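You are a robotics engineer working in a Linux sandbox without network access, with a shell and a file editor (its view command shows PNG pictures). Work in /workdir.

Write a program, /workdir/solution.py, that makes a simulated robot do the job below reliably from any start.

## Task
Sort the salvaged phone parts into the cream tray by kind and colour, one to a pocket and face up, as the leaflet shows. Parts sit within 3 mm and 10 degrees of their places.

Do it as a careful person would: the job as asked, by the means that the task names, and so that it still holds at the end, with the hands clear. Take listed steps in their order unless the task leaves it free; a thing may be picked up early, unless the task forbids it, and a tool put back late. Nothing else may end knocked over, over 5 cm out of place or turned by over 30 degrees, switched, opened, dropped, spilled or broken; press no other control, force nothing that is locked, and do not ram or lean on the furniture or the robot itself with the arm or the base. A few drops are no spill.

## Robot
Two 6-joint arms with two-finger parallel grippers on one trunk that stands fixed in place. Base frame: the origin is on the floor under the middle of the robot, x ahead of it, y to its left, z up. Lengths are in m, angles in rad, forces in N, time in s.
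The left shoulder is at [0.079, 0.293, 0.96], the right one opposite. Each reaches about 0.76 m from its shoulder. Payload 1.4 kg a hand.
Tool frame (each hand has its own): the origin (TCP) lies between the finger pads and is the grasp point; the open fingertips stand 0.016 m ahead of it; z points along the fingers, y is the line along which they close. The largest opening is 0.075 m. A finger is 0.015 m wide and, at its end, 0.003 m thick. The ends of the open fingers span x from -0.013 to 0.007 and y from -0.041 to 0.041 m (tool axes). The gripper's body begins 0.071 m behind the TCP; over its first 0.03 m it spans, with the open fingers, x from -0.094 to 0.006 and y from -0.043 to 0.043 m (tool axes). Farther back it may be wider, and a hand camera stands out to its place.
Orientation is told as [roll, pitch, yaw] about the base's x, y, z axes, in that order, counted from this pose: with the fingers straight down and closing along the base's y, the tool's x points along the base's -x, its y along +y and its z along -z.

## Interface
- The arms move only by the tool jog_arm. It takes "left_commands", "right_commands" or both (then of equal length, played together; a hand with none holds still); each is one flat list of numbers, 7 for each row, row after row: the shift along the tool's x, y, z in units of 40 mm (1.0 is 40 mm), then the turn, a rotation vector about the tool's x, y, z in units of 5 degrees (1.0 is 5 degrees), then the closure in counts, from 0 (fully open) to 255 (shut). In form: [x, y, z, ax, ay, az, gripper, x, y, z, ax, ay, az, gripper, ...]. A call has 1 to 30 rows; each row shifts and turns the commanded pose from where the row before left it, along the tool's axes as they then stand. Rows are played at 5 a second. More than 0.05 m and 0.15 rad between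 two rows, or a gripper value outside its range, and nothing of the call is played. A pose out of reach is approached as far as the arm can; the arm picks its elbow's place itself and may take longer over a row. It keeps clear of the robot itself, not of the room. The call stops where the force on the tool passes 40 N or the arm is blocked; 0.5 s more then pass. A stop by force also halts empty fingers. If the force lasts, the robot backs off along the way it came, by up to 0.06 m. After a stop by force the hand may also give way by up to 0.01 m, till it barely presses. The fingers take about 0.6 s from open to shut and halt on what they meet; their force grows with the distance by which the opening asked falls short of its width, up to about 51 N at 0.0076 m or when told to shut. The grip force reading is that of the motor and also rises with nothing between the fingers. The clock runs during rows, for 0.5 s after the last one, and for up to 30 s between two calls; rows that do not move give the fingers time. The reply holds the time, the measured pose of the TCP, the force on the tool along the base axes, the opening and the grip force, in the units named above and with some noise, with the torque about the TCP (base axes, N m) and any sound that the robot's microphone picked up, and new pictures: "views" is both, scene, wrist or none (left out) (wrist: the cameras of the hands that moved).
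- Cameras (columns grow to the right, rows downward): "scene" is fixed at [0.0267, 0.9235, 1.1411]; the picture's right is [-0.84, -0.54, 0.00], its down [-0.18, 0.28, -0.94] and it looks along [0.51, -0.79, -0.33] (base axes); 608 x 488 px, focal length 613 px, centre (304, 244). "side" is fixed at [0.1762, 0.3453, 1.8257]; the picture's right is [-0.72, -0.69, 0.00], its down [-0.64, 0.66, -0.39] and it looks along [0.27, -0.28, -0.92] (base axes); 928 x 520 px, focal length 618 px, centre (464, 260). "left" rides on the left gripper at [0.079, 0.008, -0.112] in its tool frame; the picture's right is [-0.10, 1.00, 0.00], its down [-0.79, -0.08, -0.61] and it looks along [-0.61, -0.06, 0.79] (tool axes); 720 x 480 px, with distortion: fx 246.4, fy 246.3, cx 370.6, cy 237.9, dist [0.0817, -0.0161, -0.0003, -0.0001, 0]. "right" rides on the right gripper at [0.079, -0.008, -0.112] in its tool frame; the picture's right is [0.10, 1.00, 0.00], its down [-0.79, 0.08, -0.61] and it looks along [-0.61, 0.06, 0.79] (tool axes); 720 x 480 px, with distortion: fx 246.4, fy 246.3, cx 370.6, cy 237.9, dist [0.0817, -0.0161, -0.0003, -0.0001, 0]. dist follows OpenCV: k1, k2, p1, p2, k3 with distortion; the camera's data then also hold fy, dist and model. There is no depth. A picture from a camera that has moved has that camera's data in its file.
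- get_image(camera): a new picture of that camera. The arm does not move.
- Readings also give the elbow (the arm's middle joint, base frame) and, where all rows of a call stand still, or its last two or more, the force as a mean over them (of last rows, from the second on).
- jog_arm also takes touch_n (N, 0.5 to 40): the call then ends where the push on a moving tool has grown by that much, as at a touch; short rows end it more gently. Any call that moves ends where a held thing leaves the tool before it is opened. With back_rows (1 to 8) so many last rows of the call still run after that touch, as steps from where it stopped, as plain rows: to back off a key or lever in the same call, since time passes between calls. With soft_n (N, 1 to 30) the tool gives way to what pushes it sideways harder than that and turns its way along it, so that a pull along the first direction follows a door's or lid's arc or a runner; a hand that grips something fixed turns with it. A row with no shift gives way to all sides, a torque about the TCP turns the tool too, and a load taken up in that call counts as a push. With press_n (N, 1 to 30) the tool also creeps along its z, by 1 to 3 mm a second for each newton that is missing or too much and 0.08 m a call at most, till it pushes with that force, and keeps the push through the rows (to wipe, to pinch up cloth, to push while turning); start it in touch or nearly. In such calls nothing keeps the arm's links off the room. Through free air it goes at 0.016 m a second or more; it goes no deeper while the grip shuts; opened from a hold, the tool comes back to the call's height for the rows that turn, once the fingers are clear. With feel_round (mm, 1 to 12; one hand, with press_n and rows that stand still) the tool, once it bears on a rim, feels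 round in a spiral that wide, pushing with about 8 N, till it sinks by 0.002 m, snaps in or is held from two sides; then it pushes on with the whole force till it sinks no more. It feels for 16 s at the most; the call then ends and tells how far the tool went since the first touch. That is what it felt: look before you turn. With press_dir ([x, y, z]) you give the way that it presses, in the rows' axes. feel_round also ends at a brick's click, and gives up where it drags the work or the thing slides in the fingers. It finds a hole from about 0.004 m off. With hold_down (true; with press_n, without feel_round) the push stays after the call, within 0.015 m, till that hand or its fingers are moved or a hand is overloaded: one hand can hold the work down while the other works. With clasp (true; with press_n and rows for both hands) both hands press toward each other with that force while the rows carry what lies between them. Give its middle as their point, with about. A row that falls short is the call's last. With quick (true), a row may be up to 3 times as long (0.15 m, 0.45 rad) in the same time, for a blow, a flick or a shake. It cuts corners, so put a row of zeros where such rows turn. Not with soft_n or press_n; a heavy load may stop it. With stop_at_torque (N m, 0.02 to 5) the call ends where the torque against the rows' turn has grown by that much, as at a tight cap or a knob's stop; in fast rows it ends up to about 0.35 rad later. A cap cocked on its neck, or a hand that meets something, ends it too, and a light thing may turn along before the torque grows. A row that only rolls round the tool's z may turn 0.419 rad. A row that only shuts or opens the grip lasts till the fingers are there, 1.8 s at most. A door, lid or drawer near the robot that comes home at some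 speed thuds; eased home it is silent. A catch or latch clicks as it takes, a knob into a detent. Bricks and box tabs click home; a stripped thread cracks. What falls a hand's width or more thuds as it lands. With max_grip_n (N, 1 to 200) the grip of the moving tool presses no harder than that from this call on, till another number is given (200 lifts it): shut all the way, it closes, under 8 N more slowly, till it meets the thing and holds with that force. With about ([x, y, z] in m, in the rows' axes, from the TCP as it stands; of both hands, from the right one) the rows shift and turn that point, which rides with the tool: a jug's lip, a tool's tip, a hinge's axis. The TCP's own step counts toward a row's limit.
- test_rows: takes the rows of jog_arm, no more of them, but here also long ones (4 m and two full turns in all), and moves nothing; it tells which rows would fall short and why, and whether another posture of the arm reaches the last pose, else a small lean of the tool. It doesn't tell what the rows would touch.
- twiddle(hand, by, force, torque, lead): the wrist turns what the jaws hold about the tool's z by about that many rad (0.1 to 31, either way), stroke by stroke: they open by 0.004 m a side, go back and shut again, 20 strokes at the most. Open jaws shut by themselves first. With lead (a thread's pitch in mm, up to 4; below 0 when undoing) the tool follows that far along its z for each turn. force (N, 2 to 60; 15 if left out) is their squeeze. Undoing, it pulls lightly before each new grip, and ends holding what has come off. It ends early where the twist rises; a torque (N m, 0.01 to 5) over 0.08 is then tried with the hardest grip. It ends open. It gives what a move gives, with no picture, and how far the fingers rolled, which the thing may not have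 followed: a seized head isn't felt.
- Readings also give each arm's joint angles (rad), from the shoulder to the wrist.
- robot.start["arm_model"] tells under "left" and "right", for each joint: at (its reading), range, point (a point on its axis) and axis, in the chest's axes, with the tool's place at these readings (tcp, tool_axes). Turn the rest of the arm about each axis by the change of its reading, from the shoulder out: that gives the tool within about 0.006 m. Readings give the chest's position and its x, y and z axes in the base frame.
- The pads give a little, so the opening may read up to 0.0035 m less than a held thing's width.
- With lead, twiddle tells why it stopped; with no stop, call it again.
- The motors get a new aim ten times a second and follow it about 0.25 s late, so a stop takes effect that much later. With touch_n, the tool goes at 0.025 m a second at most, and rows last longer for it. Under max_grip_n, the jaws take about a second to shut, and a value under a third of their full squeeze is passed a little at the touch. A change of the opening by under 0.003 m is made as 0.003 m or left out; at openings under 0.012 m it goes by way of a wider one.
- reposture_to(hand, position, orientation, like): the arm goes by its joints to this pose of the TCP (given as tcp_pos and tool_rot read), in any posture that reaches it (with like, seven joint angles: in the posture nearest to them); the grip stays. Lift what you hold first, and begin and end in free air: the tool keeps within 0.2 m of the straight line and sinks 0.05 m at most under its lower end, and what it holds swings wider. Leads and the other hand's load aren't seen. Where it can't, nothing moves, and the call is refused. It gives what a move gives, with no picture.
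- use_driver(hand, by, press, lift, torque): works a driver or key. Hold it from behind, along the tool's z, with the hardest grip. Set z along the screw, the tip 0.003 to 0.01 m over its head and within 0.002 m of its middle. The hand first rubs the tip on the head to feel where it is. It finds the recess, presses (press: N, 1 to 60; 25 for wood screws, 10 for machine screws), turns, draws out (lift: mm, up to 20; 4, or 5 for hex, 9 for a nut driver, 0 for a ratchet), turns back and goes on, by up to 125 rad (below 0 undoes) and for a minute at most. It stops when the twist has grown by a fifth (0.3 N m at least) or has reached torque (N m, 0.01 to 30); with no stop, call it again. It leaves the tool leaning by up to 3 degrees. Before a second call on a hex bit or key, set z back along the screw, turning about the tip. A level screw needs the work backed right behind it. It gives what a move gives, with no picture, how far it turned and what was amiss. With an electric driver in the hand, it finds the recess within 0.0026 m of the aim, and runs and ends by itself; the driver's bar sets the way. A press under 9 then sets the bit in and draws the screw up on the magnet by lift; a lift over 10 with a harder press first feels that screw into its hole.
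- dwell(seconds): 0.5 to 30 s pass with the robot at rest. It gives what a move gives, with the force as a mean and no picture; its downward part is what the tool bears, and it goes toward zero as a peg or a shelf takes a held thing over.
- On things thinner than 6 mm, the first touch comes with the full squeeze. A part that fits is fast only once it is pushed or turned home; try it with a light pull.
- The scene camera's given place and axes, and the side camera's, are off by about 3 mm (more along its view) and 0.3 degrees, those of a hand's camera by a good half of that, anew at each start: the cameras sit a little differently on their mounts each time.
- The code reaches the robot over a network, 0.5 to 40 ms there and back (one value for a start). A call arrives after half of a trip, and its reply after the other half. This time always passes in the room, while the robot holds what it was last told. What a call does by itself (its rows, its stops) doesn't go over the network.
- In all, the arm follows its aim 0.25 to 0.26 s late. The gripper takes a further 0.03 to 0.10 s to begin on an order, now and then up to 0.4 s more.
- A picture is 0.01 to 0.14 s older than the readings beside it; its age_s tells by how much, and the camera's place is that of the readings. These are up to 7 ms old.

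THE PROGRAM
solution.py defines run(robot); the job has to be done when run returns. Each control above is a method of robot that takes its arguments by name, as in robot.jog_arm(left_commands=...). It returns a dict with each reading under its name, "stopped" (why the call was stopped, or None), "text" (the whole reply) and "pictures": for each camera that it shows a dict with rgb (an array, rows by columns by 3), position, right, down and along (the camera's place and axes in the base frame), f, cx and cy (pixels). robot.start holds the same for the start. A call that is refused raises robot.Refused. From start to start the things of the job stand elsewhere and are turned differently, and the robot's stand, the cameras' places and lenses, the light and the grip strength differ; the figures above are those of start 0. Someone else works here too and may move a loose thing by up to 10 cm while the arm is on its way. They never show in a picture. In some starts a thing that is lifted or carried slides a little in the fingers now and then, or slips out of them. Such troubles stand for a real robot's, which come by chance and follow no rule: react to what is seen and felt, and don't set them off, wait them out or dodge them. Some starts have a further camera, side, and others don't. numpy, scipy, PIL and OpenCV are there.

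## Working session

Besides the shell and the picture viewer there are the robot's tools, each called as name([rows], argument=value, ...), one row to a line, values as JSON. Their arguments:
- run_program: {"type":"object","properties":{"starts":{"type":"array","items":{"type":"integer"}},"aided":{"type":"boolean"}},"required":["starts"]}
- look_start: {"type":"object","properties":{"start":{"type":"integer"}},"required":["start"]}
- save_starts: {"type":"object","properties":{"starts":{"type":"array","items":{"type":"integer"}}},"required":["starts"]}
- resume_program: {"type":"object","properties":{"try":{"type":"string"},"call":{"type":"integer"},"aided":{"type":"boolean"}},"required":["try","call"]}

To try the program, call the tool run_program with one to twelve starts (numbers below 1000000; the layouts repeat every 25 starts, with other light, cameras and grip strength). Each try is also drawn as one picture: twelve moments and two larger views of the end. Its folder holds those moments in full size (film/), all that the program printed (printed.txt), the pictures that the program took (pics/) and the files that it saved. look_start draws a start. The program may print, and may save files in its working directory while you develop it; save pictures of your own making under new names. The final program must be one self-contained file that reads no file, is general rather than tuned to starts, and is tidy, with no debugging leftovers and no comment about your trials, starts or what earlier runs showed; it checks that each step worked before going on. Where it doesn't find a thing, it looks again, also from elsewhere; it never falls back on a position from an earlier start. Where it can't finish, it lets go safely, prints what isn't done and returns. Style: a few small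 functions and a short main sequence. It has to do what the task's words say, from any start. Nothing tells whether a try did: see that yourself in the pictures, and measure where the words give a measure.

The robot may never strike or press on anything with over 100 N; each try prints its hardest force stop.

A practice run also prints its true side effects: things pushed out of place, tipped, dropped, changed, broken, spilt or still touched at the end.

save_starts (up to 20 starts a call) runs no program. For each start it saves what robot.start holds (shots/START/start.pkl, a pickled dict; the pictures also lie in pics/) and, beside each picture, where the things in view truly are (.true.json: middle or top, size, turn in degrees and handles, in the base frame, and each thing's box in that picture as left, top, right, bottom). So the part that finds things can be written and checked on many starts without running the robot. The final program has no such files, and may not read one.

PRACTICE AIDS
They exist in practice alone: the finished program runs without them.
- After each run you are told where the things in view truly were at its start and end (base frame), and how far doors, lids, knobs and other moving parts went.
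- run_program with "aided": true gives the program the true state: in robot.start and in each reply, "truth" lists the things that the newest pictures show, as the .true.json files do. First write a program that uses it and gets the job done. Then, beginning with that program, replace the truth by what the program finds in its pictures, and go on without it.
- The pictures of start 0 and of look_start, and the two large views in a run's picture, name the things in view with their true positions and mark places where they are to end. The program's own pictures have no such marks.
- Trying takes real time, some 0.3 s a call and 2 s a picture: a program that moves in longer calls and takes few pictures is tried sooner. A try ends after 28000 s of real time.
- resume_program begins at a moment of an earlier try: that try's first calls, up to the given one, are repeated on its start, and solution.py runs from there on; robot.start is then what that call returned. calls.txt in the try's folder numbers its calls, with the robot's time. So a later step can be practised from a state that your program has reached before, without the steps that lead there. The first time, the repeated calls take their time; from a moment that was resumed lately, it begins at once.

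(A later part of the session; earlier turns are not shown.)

View /workdir/dev/m1.png

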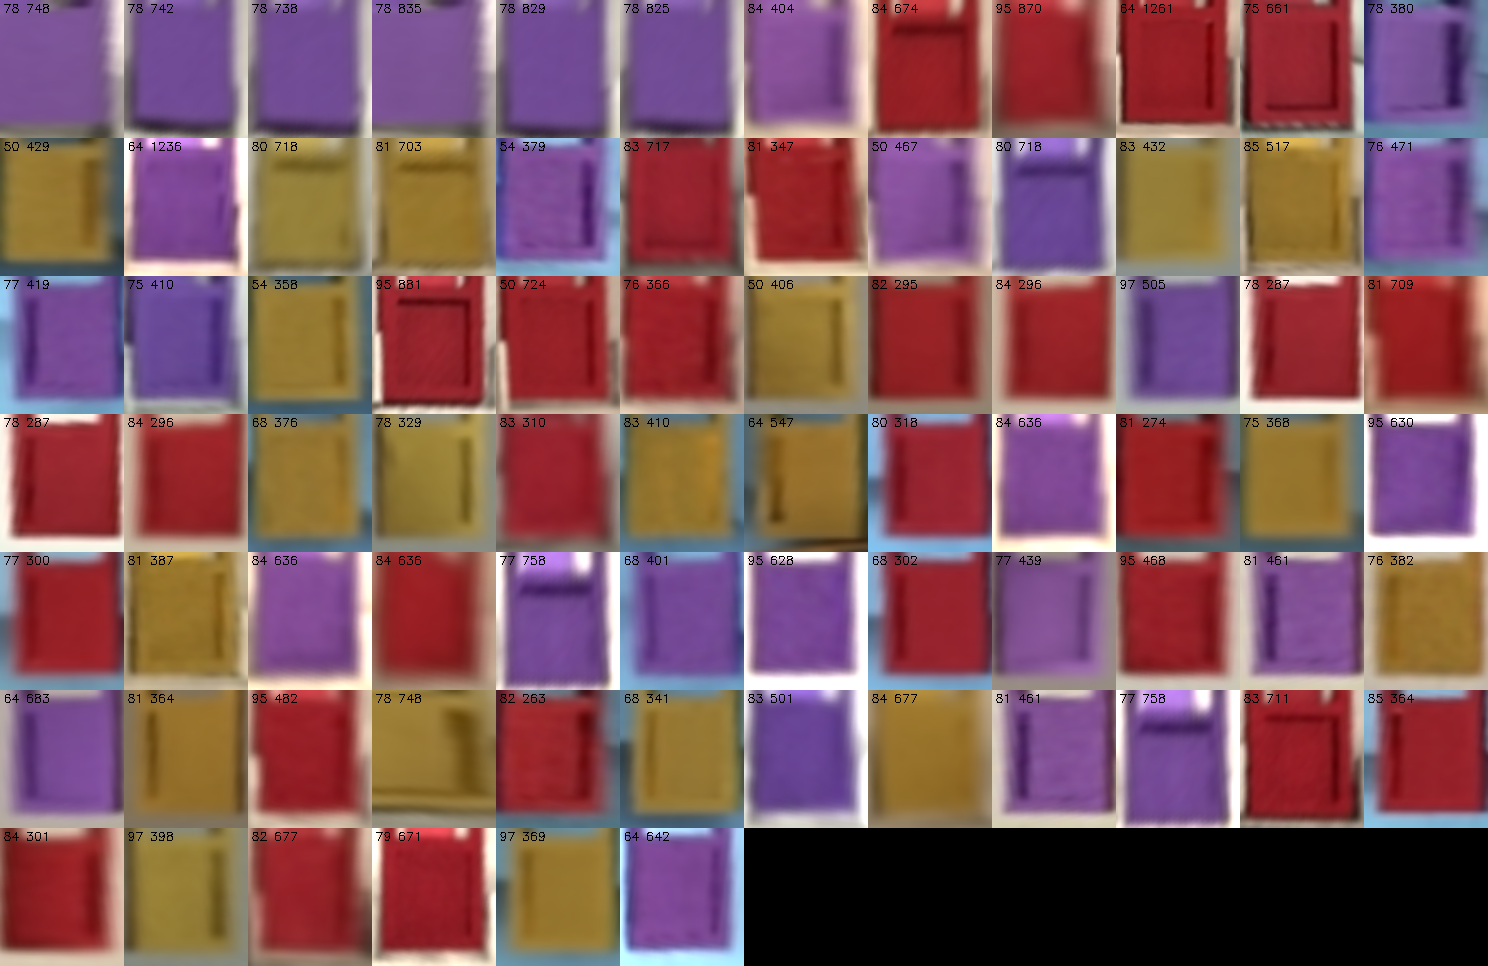

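```bash
cd /workdir/dev; ls; wc -l p*.py log.py; cat build.sh; cat p1_geometry.py
```

```text
F016left.pkl
F016right.pkl
F018left.pkl
F018right.pkl
S18.pkl
__pycache__
a.pkl
a1.py
a2.py
a3.py
a4.py
a5.py
a6.py
a7.py
allviews.pkl
allviews2.pkl
b.pkl
b1.py
b2.py
b3.py
b4.py
bak
build.sh
c.pkl
c1.py
c10.py
c11.py
c12.py
c13.py
c14.py
c15.py
c2.py
c3.py
c4.py
c5.py
c6.py
c7.py
c8.py
c9.py
core.py
core_old.py
d1.py
d10.py
d11.py
d12.py
d13.py
d2.py
d3.py
d4.py
d5.py
d6.py
d7.py
d8.py
d9.py
det29.pkl
det35.pkl
det39.pkl
det43.pkl
det45.pkl
det47.pkl
e.py
e1.py
e2.py
e3.py
e4.py
edge.py
f1.py
f2.py
f3.py
f4.py
f5.py
f6.py
f7.py
fits.pkl
flip.py
g1.py
g29.png
g35.png
g39.png
g43.png
g45.png
g47.png
geo.py
h1.py
holders.pkl
hues.pkl
jarm.py
k1.py
k10.py
k11.py
k12.py
k2.py
k3.py
k4.py
k5.py
k6.py
k7.py
k8.py
k9.py
kin.py
l1.py
l10.py
l11.py
l12.py
l13.py
l14.py
l15.py
l16.py
l2.py
l3.py
l4.py
l5.py
l6.py
l7.py
l8.py
l9.py
leaf.png
lib.py
log.py
m1.png
m2.png
m20.py
m21.py
m22.py
m23.py
m24.py
m25.py
m5.png
m6.png
mask_left.png
mask_right.png
mods.pkl
mods2.pkl
mont.py
n1.py
n2.py
n3.py
n4.py
n5.py
n6.py
nt.sh
o1.txt
o2.txt
p1_geometry.py
p2_vision.py
p3_tray.py
p4_arm.py
p5_scene.py
p6_plan.py
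p7_moves.py
replay.py
rot.py
sm.sh
st.py
sub.py
t1.py
t10.py
t11.py
t12.py
t13.py
t2.py
t3.py
t4.py
t5.py
t6.py
t7.py
t8.py
t9.py
trayviews.pkl
truth.py
x_fric.py
x_ik.py
x_main.py
x_reach.py
x_survey.py
xarm.py
  211 p1_geometry.py
  256 p2_vision.py
   43 p3_tray.py
  224 p4_arm.py
  111 p5_scene.py
  113 p6_plan.py
  332 p7_moves.py
  123 log.py
 1413 total
cd /workdir/dev; cat p[0-9]_*.py $1 log.py > ../solution.py; python -m py_compile ../solution.py
"""Sorts the phone parts into the tray. All places are told from the middle of the tray's floor, where it is first seen."""
from copy import copy
from dataclasses import dataclass, replace
from itertools import product

import cv2
import numpy as np
from scipy.optimize import linprog
from scipy.spatial.transform import Rotation

MM = 1e-3
norm, inv = np.linalg.norm, np.linalg.inv


# ---------------------------------------------------------------- geometry

def unit(v):
    return v / (norm(v, axis=-1, keepdims=True) + 1e-12)


def turn(v):
    return Rotation.from_rotvec(v).as_matrix()


def pose(p, R=np.eye(3)):
    T = np.eye(4)
    T[:3, :3], T[:3, 3] = R, p
    return T


def level(p, yaw=0.0):
    return pose(p, turn([0, 0, yaw]))


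def heading(T):
    return np.arctan2(-T[0, 1], T[1, 1])


def flattened(T, z=0):
    return level([*T[:2, 3], z], heading(T))


def apply(T, P):
    return P @ T[:3, :3].T + T[:3, 3]


def moved(T, d):
    return pose(T[:3, 3] + d[:3], turn(d[3:]) @ T[:3, :3])


def raised(T, dz):
    return pose([0, 0, dz]) @ T


def diff(A, B):
    return np.r_[(A - B)[:3, 3], Rotation.from_matrix(A[:3, :3] @ B[:3, :3].T).as_rotvec()]


def gap(A, B):
    return norm((A - B)[:2, 3])


def rect(x0, x1, y0, y1):
    return np.array([(x0, y0), (x1, y0), (x1, y1), (x0, y1)], float)


def disc(r, x=0, y=0, n=16):
    a = (np.arange(n) + 0.5) * 2 * np.pi / n
    return np.c_[x + r * np.cos(a), y + r * np.sin(a)]


def rounded(x, y, r):
    corners = disc(r, n=24)
    return corners + np.sign(corners) * [x - r, y - r]


def edges(poly, z, inside=(0, 0, 0), depth=0, style=0, step=2.0):
    """Edge points of a polygon in mm: place, tangent, depth of the side below, style, and how the colour inside differs, if known."""
    rows = []
    for a, b, step in zip(poly, np.roll(poly, -1, 0), np.resize(step, len(poly))):
        n = max(1, int(norm(b - a) / step))
        rows += [[*(a + (b - a) * (i + 0.5) / n) * MM, z * MM, *(b - a) / norm(b - a), 0, depth * MM, style, *inside] for i in range(n)]
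    return np.array(rows)


def placed(T, E):
    return np.c_[apply(T, E[:, :3]), E[:, 3:6] @ T[:3, :3].T, E[:, 6:]]


def cells(P):
    """The index of points in a map of the whole table."""
    return tuple(np.clip(np.rint(P[..., :2] / MM).astype(int) + np.array(MAP) // 2, 0, np.array(MAP) - 1).T)


def paint(canvas, poly, T, value):
    """Fills a polygon (mm, in the frame T) on a map with a pixel for each mm and the origin at its middle."""
    xy = (poly @ T[:2, :2].T + T[:2, 3] / MM + np.array(canvas.shape) // 2)[:, ::-1]
    return cv2.fillPoly(canvas, [(xy * 16).round().astype(np.int32)], float(value), shift=4)


# ---------------------------------------------------------------- the things on the table (sizes in mm)

@dataclass(eq=False)
class Kind:
    name: str
    size: tuple
    edges: np.ndarray
    mark: np.ndarray  # the edges of what is printed in its pocket
    face: float  # the height of the face that is looked for, with its tinted shape, the holes in that, and spots to take its colour from
    tinted: np.ndarray
    holes: tuple
    spots: np.ndarray
    hues: dict = None  # log red / green and log blue / green
    symmetry: int = 1
    grip_at: tuple = (0, 0)  # where to take it by its ends, and by its sides
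    tips: tuple = (-2.5, 0.8)  # the best and the greatest height of the fingertips over its underside
    tumbled: bool = False

    @property
    def tall(self):
        return self.size[2] > 5


PLATE = np.array([(-11.5, -19.8), (-8.5, -22), (2, -22), (2, -12), (11.5, -12), (11.5, 3.7), (8, 3.7), (8, 15), (3, 15), (3, 22), (-11.5, 22)])
SHIELD, PORT, WINDOW = rect(-10.6, -2.3, 13.8, 21.7), rect(-11.5, -4.1, -4.5, 4.5), rect(-5.4, 5.4, -15.4, 1.2)
LINE, FACING, DYED = 1, 2, 3  # styles of edge: a printed line, one that shows only from its own side, the end of the part's own colour
DARK, LIGHT, GOLD, LENS, ORANGE = (-0.6, -0.6, -0.5), (0.6, 0.6, 0.5), (0.9, 0.4, -0.3), (-0.3, 0.3, 1.1), (0.75, 0, -0.75)
DYES = {'red': (0.91, 0.27, 0.32), 'yellow': (0.77, 0.59, 0.24), 'purple': (0.6, 0.39, 0.7)}
BOARD = Kind('board', (23, 44, 3.2),
             np.vstack([edges(PLATE, 0.7, DARK, 0.7), edges(SHIELD, 2.9), edges(PORT, 3.1),
                        edges(disc(2.2, -7.4, -9.5, 8), 2.2, GOLD), edges(rect(7.9, 9.5, -8.3, 2.3), 2.4, GOLD, step=2.5)]),
             edges(rect(-5.72, 5.72, -10.95, 10.95), 0, DARK, step=3.7), 1, PLATE, (SHIELD, PORT),
             np.array([*product((2, 4), range(-9, 14, 3)), *product((-6, -8), (7, 9, 11))]),
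             {'blue': (-0.38, 0.3), 'green': (-0.5, -0.48), 'black': (0.02, -0.04)}, grip_at=(-3.5, -4))
HOLDER = Kind('holder', (15, 36, 2),
              np.vstack([edges(rect(-7.3, 7.3, -18, 18), 1.5, depth=1.5, style=DYED, step=[1.2, 2.5]),
                         edges(WINDOW[::-1], 1.5, depth=1.5, style=DYED, step=[1.5, 2.5]), edges(rect(-4.5, 4.5, -15.4, -13), 1, DARK, step=[1.5, 2.5])[7:13]]),
              edges(rect(-3.8, 3.8, -8.95, 8.95), 0, DARK, step=3.5), 1.5, rect(-7.3, 7.3, -18, 18), (WINDOW,),
              np.array([*product((-6, 6), range(-16, 17, 4)), *product((-3, 0, 3), (-16.7, 3, 9, 16))]), {'red': (1.02, 0.1), 'yellow': (0.21, -0.72), 'purple': (0.34, 0.5)})
BEZEL = Kind('bezel', (32, 32, 3),
             np.vstack([edges(rounded(16, 16, 8.2), 2.3, depth=2.3), edges(disc(9.5, n=24), 3, DARK), edges(disc(3.7, n=10), 3, LENS)]),
             edges(disc(7.44), 0, style=LINE), 3, disc(9.5), (), disc(13.5), symmetry=4)
MODULE = Kind('module', (14, 14, 7.5),
              np.vstack([edges(rect(-6.9, 6.9, -6.9, 6.9), 6, depth=6), edges(rect(-6.4, 6.4, -6.4, 6.4), 6, LIGHT, style=FACING),
                         edges(rect(-7, 7, -7, 7), 0.8, -np.array(GOLD), style=FACING), edges(disc(4.7), 7.3, DARK), edges(disc(2.1, n=10), 7.3, LENS)]),
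              edges(disc(2.8), 0, style=LINE), 7.2, disc(1.9), (), disc(6.2), symmetry=4, tips=(2.5, 4))
BODY, STRIPE, BACK = rect(-2.6, 3.6, -6.5, 6.5), rect(2.5, 4.4, -6.9, 6.9), rect(-7, 7, -7, 7)
ON_ITS_SIDE = Kind('module', (7.5, 14, 14),
                   np.vstack([edges(BODY, 13.5, depth=13, step=[1.5, 2]), edges(STRIPE, 13.8, ORANGE, step=1.5),
                              [[*corner * MM, z * MM, 0, 0, 1, 0, 0, 0, 0, 0] for corner in BODY for z in (2.5, 5.5, 8.5, 11.5)]]),
                   None, 13.7, rect(3, 4, -7, 7), (), disc(5) * [0, 1], grip_at=(-2, 0), tips=(2, 6), tumbled=True)
FACE_DOWN = Kind('module', (14, 14, 7.5), np.vstack([edges(BACK, 7.5), edges(BACK * 0.95, 7, DARK, 5.5, FACING)]),
                 None, 7.5, BACK, (), disc(5), symmetry=4, tips=(2, 3.5), tumbled=True)


@dataclass(eq=False)
class Part:
    """A part where it lies, or as a pocket is to hold it. T is the middle of its underside."""
    kind: Kind
    colour: str
    T: np.ndarray
    trust: float = 1

    def __str__(self):
        return f'{self.colour} {self.kind.name}' if self.kind.hues else self.kind.name

    @property
    def edges(self):
        E = self.kind.edges.copy()
        E[E[:, 7] == DYED, 8:] = DYES.get(self.colour, 0)
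        return E

    def outline(self, margin=0):
        x, y = np.array(self.kind.size[:2]) / 2 + margin
        return rounded(x, y, 2 + margin + 6 * (self.kind.name == 'bezel'))

    def layer(self, z, margin=0, step=0.7):
        """A grid of points over the part, z mm above its underside."""
        x, y = (np.linspace(-half, half, int(2 * half / step) + 2) for half in np.array(self.kind.size[:2]) / 2 + margin)
        return np.stack(np.meshgrid(x, y, z), -1).reshape(-1, 3) * MM

    def touches(self, other, margin):
        a, b = ((part.outline(margin / 2) @ part.T[:2, :2].T + part.T[:2, 3] / MM).astype(np.float32) for part in (self, other))
        return cv2.intersectConvexConvex(a, b)[0] > 0

    def like(self, other):
        return self.kind.name == other.kind.name and self.colour == other.colour

    def fills(self, pocket):
        twist = abs((heading(inv(pocket.T) @ self.T) * self.kind.symmetry + np.pi) % (2 * np.pi) - np.pi) / self.kind.symmetry
        square = twist < 0.14 or self.kind is MODULE  # a module's turn is hard to see, but twisted it can't get down between the walls
        face_up = self.T[2, 2] > 0.997 and not self.kind.tumbled
        return self.like(pocket) and face_up and square and gap(self.T, pocket.T) < 0.0021 and self.T[2, 3] < 0.0014

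    def hides(self, other):
        """Whether other is only another sighting of this part, or of a piece of it."""
        if other.kind.tall:
            return gap(self.T, other.T) < 0.013 and (self.kind.tall or other.trust < self.trust / 2)
        return gap(self.T, other.T) < (0.012 if other.trust > 0.7 * self.trust else 0.031) and (not self.kind.tall or other.kind is BEZEL)


POCKETS = [Part(kind, colour, pose([x * MM, y * MM, 0])) for kind, colour, x, y in (
    [(BOARD, c, x, y) for c, y in (('blue', 100.3), ('green', 0), ('black', -100.3)) for x in (86.9, 47.8)]
    + [(HOLDER, c, x, y) for c, x in (('red', -7.35), ('yellow', -42.45), ('purple', -77.55)) for y in (-65.2, -124.35)]
    + [(BEZEL, 'black', x, y) for x in (-17.4, -68.55) for y in (43.1, -3.05)]
    + [(MODULE, 'black', x, y) for x in (-17.4, -68.55) for y in (135.5, 97.3)])]
TABLE, MAT_TOP, RIB_TOP, WALL = -7 * MM, -4 * MM, 3 * MM, 3 * MM
MAP = (641, 1201)
RIM, FLOOR = rounded(114.5, 173.5, 30), rounded(102, 160, 18)
DIVIDERS = [rect(18, 24.5, -165, 165), rect(-108, 20, 70, 76.5), rect(-108, 20, -35.5, -29)]
MAT, RIBS = rounded(160, 95, 12), [rect(-148, 156, y - 9, y + 9) for y in (-46, 46)]
```

```bash
cd /workdir/dev; cat p2_vision.py
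```

```text
# ---------------------------------------------------------------- pictures

def finger_edges(width):
    lines = np.array([[(-11, 0.05, 9.3), (-26, 0.45, -7.5)], [(6.3, 3.9, 9), (6.3, 7.6, -11)], [(6.3, 10.3, -19), (6.3, 19.6, -41)]]) * MM
    return np.array([[*(a + (b - a) * t), *(b - a) / norm(b - a), 0, 0, 0, 0, 0] for side in (1, -1)
                     for a, b in (lines + [0, width / 2, 0]) * [1, side, 1] for t in np.linspace(0, 1, 12)])


def gripper_hulls(width):
    finger = np.array([(7, 0, 16), (7, 4, 16), (-8, 0, 15), (7, 9, -14), (-30, 0, -14)]) * MM
    root = np.array([(7, 0, -14), (7, 9, -14), (-30, 0, -14), (7, 26, -57), (7, 26, -75), (-60, 0, -45), (-60, 0, -75), (7, 0, -75)]) * MM
    body = np.array(list(product((12, -94), (-50, 50), (-70, -150)))) * MM
    return [(h + [0, width / 2, 0]) * [1, s, 1] for h in (finger, root) for s in (1, -1)] + [body]


def sample(img, uv):
    uv = uv.astype(np.float32)
    return cv2.remap(img, uv[..., 0], uv[..., 1], cv2.INTER_CUBIC if img.dtype == np.float32 else cv2.INTER_NEAREST)


class View:
    """A hand camera's picture, with its pose T and a mask of what the gripper leaves free."""

    def __init__(self, picture, mount=None, width=0):
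        axes = np.array([picture[k] for k in ('right', 'down', 'along')]).T
        self.lens, self.T = picture, pose(picture['position'], Rotation.from_matrix(axes).as_matrix())
        self.img = cv2.GaussianBlur(picture['rgb'].astype(np.float32), (0, 0), 0.6)
        self.placed, self.free = False, np.ones(self.img.shape[:2], np.uint8)
        for hull in gripper_hulls(width) if mount is not None else []:
            cv2.fillConvexPoly(self.free, cv2.convexHull(self.pixels(hull, mount).round().astype(np.int32)), 0)
        self.free = cv2.erode(self.free, np.ones((3, 3)), borderValue=0)

    def pixels(self, P, T=None):
        T = self.T if T is None else T
        q = (P - T[:3, 3]) @ T[:3, :3]
        x, y = np.moveaxis(q[..., :2] / np.maximum(q[..., 2:], 1e-2), -1, 0)
        k1, k2, p1, p2, _ = self.lens['dist']
        r2 = np.minimum(x * x + y * y, 3.6)
        d = 1 + k1 * r2 + k2 * r2 * r2
        x, y = x * d + 2 * p1 * x * y + p2 * (r2 + 2 * x * x), y * d + p1 * (r2 + 2 * y * y) + 2 * p2 * x * y
        return np.stack([self.lens['f'] * x + self.lens['cx'], self.lens['fy'] * y + self.lens['cy']], -1)

    def shows(self, E):
        """Which of these points are in sight."""
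        return sample(self.free, self.pixels(E[None, :, :3]))[0] > 0

    def steepness(self, P):
        """The sine of the angle at which the camera looks down on points."""
        sight = self.T[:3, 3] - P
        return sight[..., 2] / norm(sight, axis=-1)

    def shows_well(self, part):
        return self.shows(placed(part.T, part.kind.edges)).mean() > 0.85 and self.steepness(part.T[:3, 3]) > 0.42

    def from_above(self, middle, shape):
        """The picture as a map of the level plane through middle, a pixel to the mm, and where that map is of use."""
        xs, ys = ((np.arange(n) - n // 2) * MM for n in shape)
        P = middle + np.stack(np.broadcast_arrays(xs[:, None], ys, 0), -1)
        uv = self.pixels(P)
        return np.maximum(sample(self.img, uv), 0), sample(self.free, uv) * (norm(P - self.T[:3, 3], axis=2) < 0.3)

    def profiles(self, E, T, shifts):
        """Edge strength across each visible model edge, and how far a change of T shifts that edge."""
        P, t = E[:, :3].copy(), E[:, 3:6]
        sight = apply(inv(T), self.T[:3, 3]) - P
        facing = (sight * np.cross(t, [0, 0, 1])).sum(1) / norm(sight, axis=1)
        P[:, 2] -= (facing > 0) * E[:, 6]
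        P = apply(T, P)
        uv = self.pixels(P)
        D = np.stack([self.pixels(P + step) - uv for step in np.eye(3) * 1e-5], 2) * 1e5
        n = unit(np.einsum('ijk,ik->ij', D, t @ T[:3, :3].T)[:, ::-1] * [1, -1])
        g = np.einsum('ij,ijk->ik', n, D)
        across = np.arange(shifts[0] - 2, shifts[-1] + 2.1, 0.5)
        colours = sample(self.img, uv[:, None] + across[:, None] * n[:, None])
        step, outside = colours[:, 5:-3] - colours[:, 3:-5], unit(colours[:, :3].mean(1) + 1)
        dye = unit(E[:, 8:] - outside * (E[:, 8:] * outside).sum(1, keepdims=True))  # a contrast that is blind to shadows on the ground
        contrast = np.where(E[:, 7:8] == DYED, 2.2 * dye - 0.22 * outside, E[:, 8:])
        step = np.where(E[:, 8:].any(1)[:, None], np.einsum('ijk,ik->ij', step, contrast), norm(step, axis=2))
        line = (colours[:, 8:] + colours[:, :-8] - 2 * colours[:, 4:-4]).mean(2)
        seen = (sample(self.free, uv[None])[0] > 0) & ((E[:, 7] != FACING) | (facing > 0.2))
        return np.maximum(np.where(E[:, 7:8] == LINE, line, step), 0)[seen], np.c_[g, np.cross(P - T[:3, 3], g)][seen]


def search(S, J, shifts, sigma):
    """The change of pose, sampled within about sigma, that puts the most edges on strong ones."""
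    S, best, dice = S / (S + 30), np.zeros(6), np.random.default_rng(0)
    for spread in (1.3, 0.5, 0.25, 0.12):
        D = best + dice.normal(size=(800, 6)) * sigma * spread
        D[0] = best
        k = np.clip((D @ J.T - shifts[0]) * 2 + 0.5, 0, len(shifts) - 1).astype(int)
        best = D[(S[np.arange(len(S)), k].mean(1) - 0.002 * ((D / sigma) ** 2).sum(1)).argmax()]
    return best


def nearest_peaks(S, shifts):
    peaks = np.where((S[:, 1:-1] >= S[:, 2:]) & (S[:, 1:-1] > S[:, :-2]), S[:, 1:-1], 0)
    i, k = np.arange(len(S)), (peaks * np.exp(-(shifts[1:-1] / shifts[-1]) ** 2)).argmax(1)
    a, b, c = S[i, k], S[i, k + 1], S[i, k + 2]
    return shifts[k + 1] + 0.25 * np.clip((a - c) / np.minimum(a - 2 * b + c, -1e-6), -1, 1), np.clip((peaks[i, k] - 6) / 14, 0, 1)


def fit(E, prior, views, sigma, reaches=(8, 3, 2, 1.5)):
    """Moves an edge model onto the pictures. Gives its pose, the share of edges that agree, and the information matrix."""
    T, sigma = prior, np.array(sigma)
    stiffness = np.diag(sigma ** -2)
    for reach in reaches:
        shifts = np.arange(-reach, reach + 0.1, 0.5)
        S, J = (np.vstack(a) for a in zip(*[view.profiles(E, T, shifts) for view in views]))
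        if len(S) < 8:
            return prior, 0, np.zeros((6, 6))
        if reach > 4:
            T = moved(T, search(S, J, shifts, sigma))
            continue
        e, weight = nearest_peaks(S, shifts)
        d = np.zeros(6)
        for scale in (0.6, 0.4, 0.3, 0.25):
            w = weight / (1 + ((e - J @ d) / (scale * reach)) ** 2) ** 2 / 0.5 ** 2
            H = J.T @ (w[:, None] * J)
            d = np.linalg.solve(H + stiffness, J.T @ (w * e) - stiffness @ diff(T, prior))
        T = moved(T, d)
    return T, (weight * np.exp(-((e - J @ d) / 0.7) ** 2)).sum() / max(len(S), 20), H


# ---------------------------------------------------------------- finding things

LYING, RESTING = [0.002, 0.002, 0.002, 0.05, 0.05, 0.12], [0.001, 0.001, 0.0008, 0.02, 0.02, 0.1]


def matches(feature, valid, poly, holes, yaws, least):
    """Poses on a map at which the feature is high in a shape and low around it, with their correlation, the best first."""
    half, scores = int(norm(poly, axis=1).max() + 4), []
    feature, valid = (cv2.copyMakeBorder(m.astype(np.float32), *[half] * 4, cv2.BORDER_CONSTANT) for m in (feature, valid))
    for yaw in yaws:
        T = level([0, 0, 0], yaw)
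        shape = paint(np.zeros((2 * half + 1,) * 2, np.float32), poly, T, 1)
        window = cv2.dilate(shape, np.ones((7, 7)))
        for hole in holes:
            paint(shape, hole, T, 0)
        n = window.sum()
        shape = (shape - shape.sum() / n) * window
        both, mean, square = (cv2.matchTemplate(m, t / n, cv2.TM_CCORR) for m, t in ((feature, shape), (feature, window), (feature ** 2, window)))
        scores.append(both / np.sqrt((square - mean ** 2 + 0.02) * (shape ** 2).sum() / n))
    best, which = np.max(scores, 0) * valid[half:-half, half:-half], np.argmax(scores, 0)
    peaks = np.argwhere((best == cv2.dilate(best, np.ones((13, 13)))) & (best > least))
    return [(level([*(p - np.array(best.shape) // 2) * MM, 0], yaws[which[*p]]), best[*p]) for p in sorted(peaks, key=lambda p: -best[*p])]


def colour_of(kind, T, view):
    """The colour of a part of this kind at T, or None if the picture shows something else there. Bezels and modules count as black."""
    def logs(spots):
        return np.log(np.maximum(sample(view.img, view.pixels(apply(T, np.c_[spots, [kind.face] * len(spots)] * MM))[None])[0], 0) + 12)

    def off(seen, hue):
        return norm(seen[:, ::2] - seen[:, 1:2] - hue, axis=1)

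    seen = logs(kind.spots)
    if kind.hues:
        votes = {colour: (off(seen, hue) < 0.14 + 0.3 * norm(hue)).mean() for colour, hue in kind.hues.items()}
        return max(votes, key=votes.get) if max(votes.values()) > 0.2 else None
    if kind is FACE_DOWN:
        right = (np.median(seen, 0) @ [[1, 0], [-1, 1], [0, -1]] > [0.33, 0.7]).all()
    elif kind is ON_ITS_SIDE:
        right = off(seen, 0).mean() < 0.25 and (np.median(logs(kind.spots + [3.4, 0]) - seen, 0) @ [[1, 1], [0, 0], [0, -1]] > 0.35).all()
    else:
        lens, ring, body = (logs(kind.spots * r) for r in (0.14, 0.54, 0.95))
        plain = np.percentile(off(ring, 0), 75) < 0.25 and ((body - ring).mean(1) > 0.15).mean() > 0.7
        right = plain and (np.median(lens, 0) - np.percentile(ring, 30, 0)) @ [-0.5, -0.5, 1] > 0.08
    return 'black' if right else None


def slid(T, eye, z):
    """The pose that the eye sees in the same direction at the height z."""
    return pose(eye + (T[:3, 3] - eye) * (z - eye[2]) / (T[2, 3] - eye[2]), T[:3, :3])


def resting(part, T, ground):
    """The pose in which a part at T comes to rest on the ground."""
    P = part.layer(0, -1.2, 2.5) @ T[:3, :3].T
    *slope, z = linprog([0, 0, 1], -np.c_[P[:, :2], np.ones(len(P))], -ground[cells(P + T[:3, 3])], bounds=(-0.8, 0.8)).x
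    R = Rotation.align_vectors([[*-np.array(slope), 1]], [T[:3, 2]])[0].as_matrix()
    return pose([*T[:2, 3], z], R @ T[:3, :3])


def refit(part, T, like, view, sigma):
    """Fits a part from the height and tilt of the pose like, with its face where the picture shows that of T."""
    face = np.array([0, 0, part.kind.face * MM])
    T = slid(pose(apply(T, face), like[:3, :3]), view.T[:3, 3], apply(like, face)[2]) @ pose(-face)
    return fit(part.edges, T, [view], sigma, (5, 3, 2, 1.5))[:2]


def aslant(part, T, view, ground):
    """The best fit for a part that may lie on something unknown. A module is too small to show its distance: tipped, it is taken to touch the ground."""
    tilts = [(0, 0), *disc(0.35, n=6), *disc(0.7, n=10)]
    likes = [T] + [pose([0, 0, z], turn([*tilt, 0]) @ turn([0, 0, heading(T) + yaw]))
                   for z, tilt, yaw in product((-0.002, 0.004), tilts, (0, 0.8) if part.kind is MODULE else (0,))]
    best = max((refit(part, T, like, view, [0.002] * 3 + [0.1, 0.1, 0.25]) for like in likes), key=lambda f: f[1])[0]
    best, share = max((refit(part, best, raised(best, dz), view, LYING) for dz in (-0.003, 0, 0.003)), key=lambda f: f[1])
    if part.kind is MODULE and best[2, 2] < 0.94:
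        underside = apply(best, part.layer(0))
        best = refit(part, best, raised(best, ground[cells(underside)].min() - underside[:, 2].min()), view, RESTING)[0]
    return best, share


def locate(part, view, ground, spread, enough):
    """A part's pose near part.T and the share of its edges that agree. It rests on the ground, unless not enough of them agree with that."""
    T = fit(part.edges, part.T, [view], [spread, spread, 0.001, 0.02, 0.02, 0.1], (max(5, spread * 3000), 5, 3, 2, 1.5))[0]
    rests = [resting(part, moved(T, [*shift, 0, 0, 0, 0]), ground) for shift in [(0, 0), *disc(0.003, n=6), *disc(0.007, n=8)]]
    firsts = [refit(part, T, rest, view, RESTING)[0] for rest in {tuple(np.rint(rest[2] * [12, 12, 0, 700])): rest for rest in rests}.values()]
    best = max((refit(part, S, resting(part, S, ground), view, RESTING) for S in firsts), key=lambda f: f[1] + 0.06 * (f[0][2, 2] > 0.999))
    free = aslant(part, T, view, ground) if best[1] < enough else best
    return free if free[1] > max(best[1] + 0.12, 0.56) else best


def find_parts(view, ground, tumbled):
    """The parts that a picture seems to show, tumbled modules too if asked, each with how well its shape matched."""
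    eye, found = view.T[:3, 3], []
    middle = np.r_[eye[:2] + 0.1 * view.T[:2, 2], 0.003]
    img, valid = view.from_above(middle, (341, 421))
    red, green, blue = np.moveaxis(np.log(img + 12), 2, 0)
    features = [(BOARD, -blue, 0.38), (BOARD, 2 * red - 5.2 * green + 2.8 * blue, 0.38), (HOLDER, red - np.minimum(green, blue), 0.35),
                (BEZEL, -green, 0.38), (MODULE, 3 * blue - 1.5 * (red + green), 0.29)]
    if tumbled:
        features += [(ON_ITS_SIDE, 2 * red - 1.2 * blue, 0.3), (FACE_DOWN, red - blue, 0.5)]
    for kind, feature, least in features if valid.any() else ():
        feature = np.where(valid, feature - np.median(feature[valid > 0]), 0)
        round_shape = kind in (BEZEL, MODULE)
        yaws = np.radians([0] if round_shape else np.arange(0, 360 / kind.symmetry, 12))
        for T, score in matches(feature, valid, kind.tinted, kind.holes, yaws, least)[:30]:
            T = pose(middle) @ T
            for _ in range(2):
                T = slid(T, eye, ground[cells(T[:3, 3])] + kind.face * MM)
            T = raised(T, -kind.face * MM)
            if view.shows_well(Part(kind, None, T)) and (colour := colour_of(kind, T, view)):
                starts = [T @ level([0, 0, 0], a) for a in np.radians([0, 22, 45, 68] if round_shape else [0, 180])]
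                T, share, _ = max((fit(Part(kind, colour, S).edges, S, [view], LYING, (5, 3, 2, 1.5)) for S in starts), key=lambda f: f[1])
                found += [(Part(kind, colour, T, share * score), score)] if share > 0.27 else []
    return sorted(found, key=lambda f: -f[0].trust)


def find_mat(views):
    """The pose of the blue mat in these pictures, or None."""
    total, count = np.zeros(MAP), np.zeros(MAP)
    for view in views:
        img, valid = view.from_above([0, 0, MAT_TOP], MAP)
        total, count = total + valid * np.log((img[..., 2] + 12) / (img[..., 0] + 12)), count + valid
    if not count.any():
        return None
    blueness = total / np.maximum(count, 1)
    blue = (blueness > np.percentile(blueness[count > 0], 35) + 0.3) & (count > 0)
    for outline in cv2.findContours(cv2.morphologyEx(blue.T.astype(np.uint8), cv2.MORPH_OPEN, np.ones((9, 9))), cv2.RETR_EXTERNAL, cv2.CHAIN_APPROX_SIMPLE)[0]:
        a, b, c, _ = sorted((cv2.boxPoints(cv2.minAreaRect(outline)) - np.array(MAP) // 2) * MM, key=lambda p: p[0])
        if abs(norm(a - b) - 0.19) < 0.012 and norm(c - a) > 0.22:
            yaw = np.arctan((a - b)[0] / (b - a)[1])
            return level([*(a + b) / 2, 0], yaw) @ pose([0.16, 0, 0])
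```

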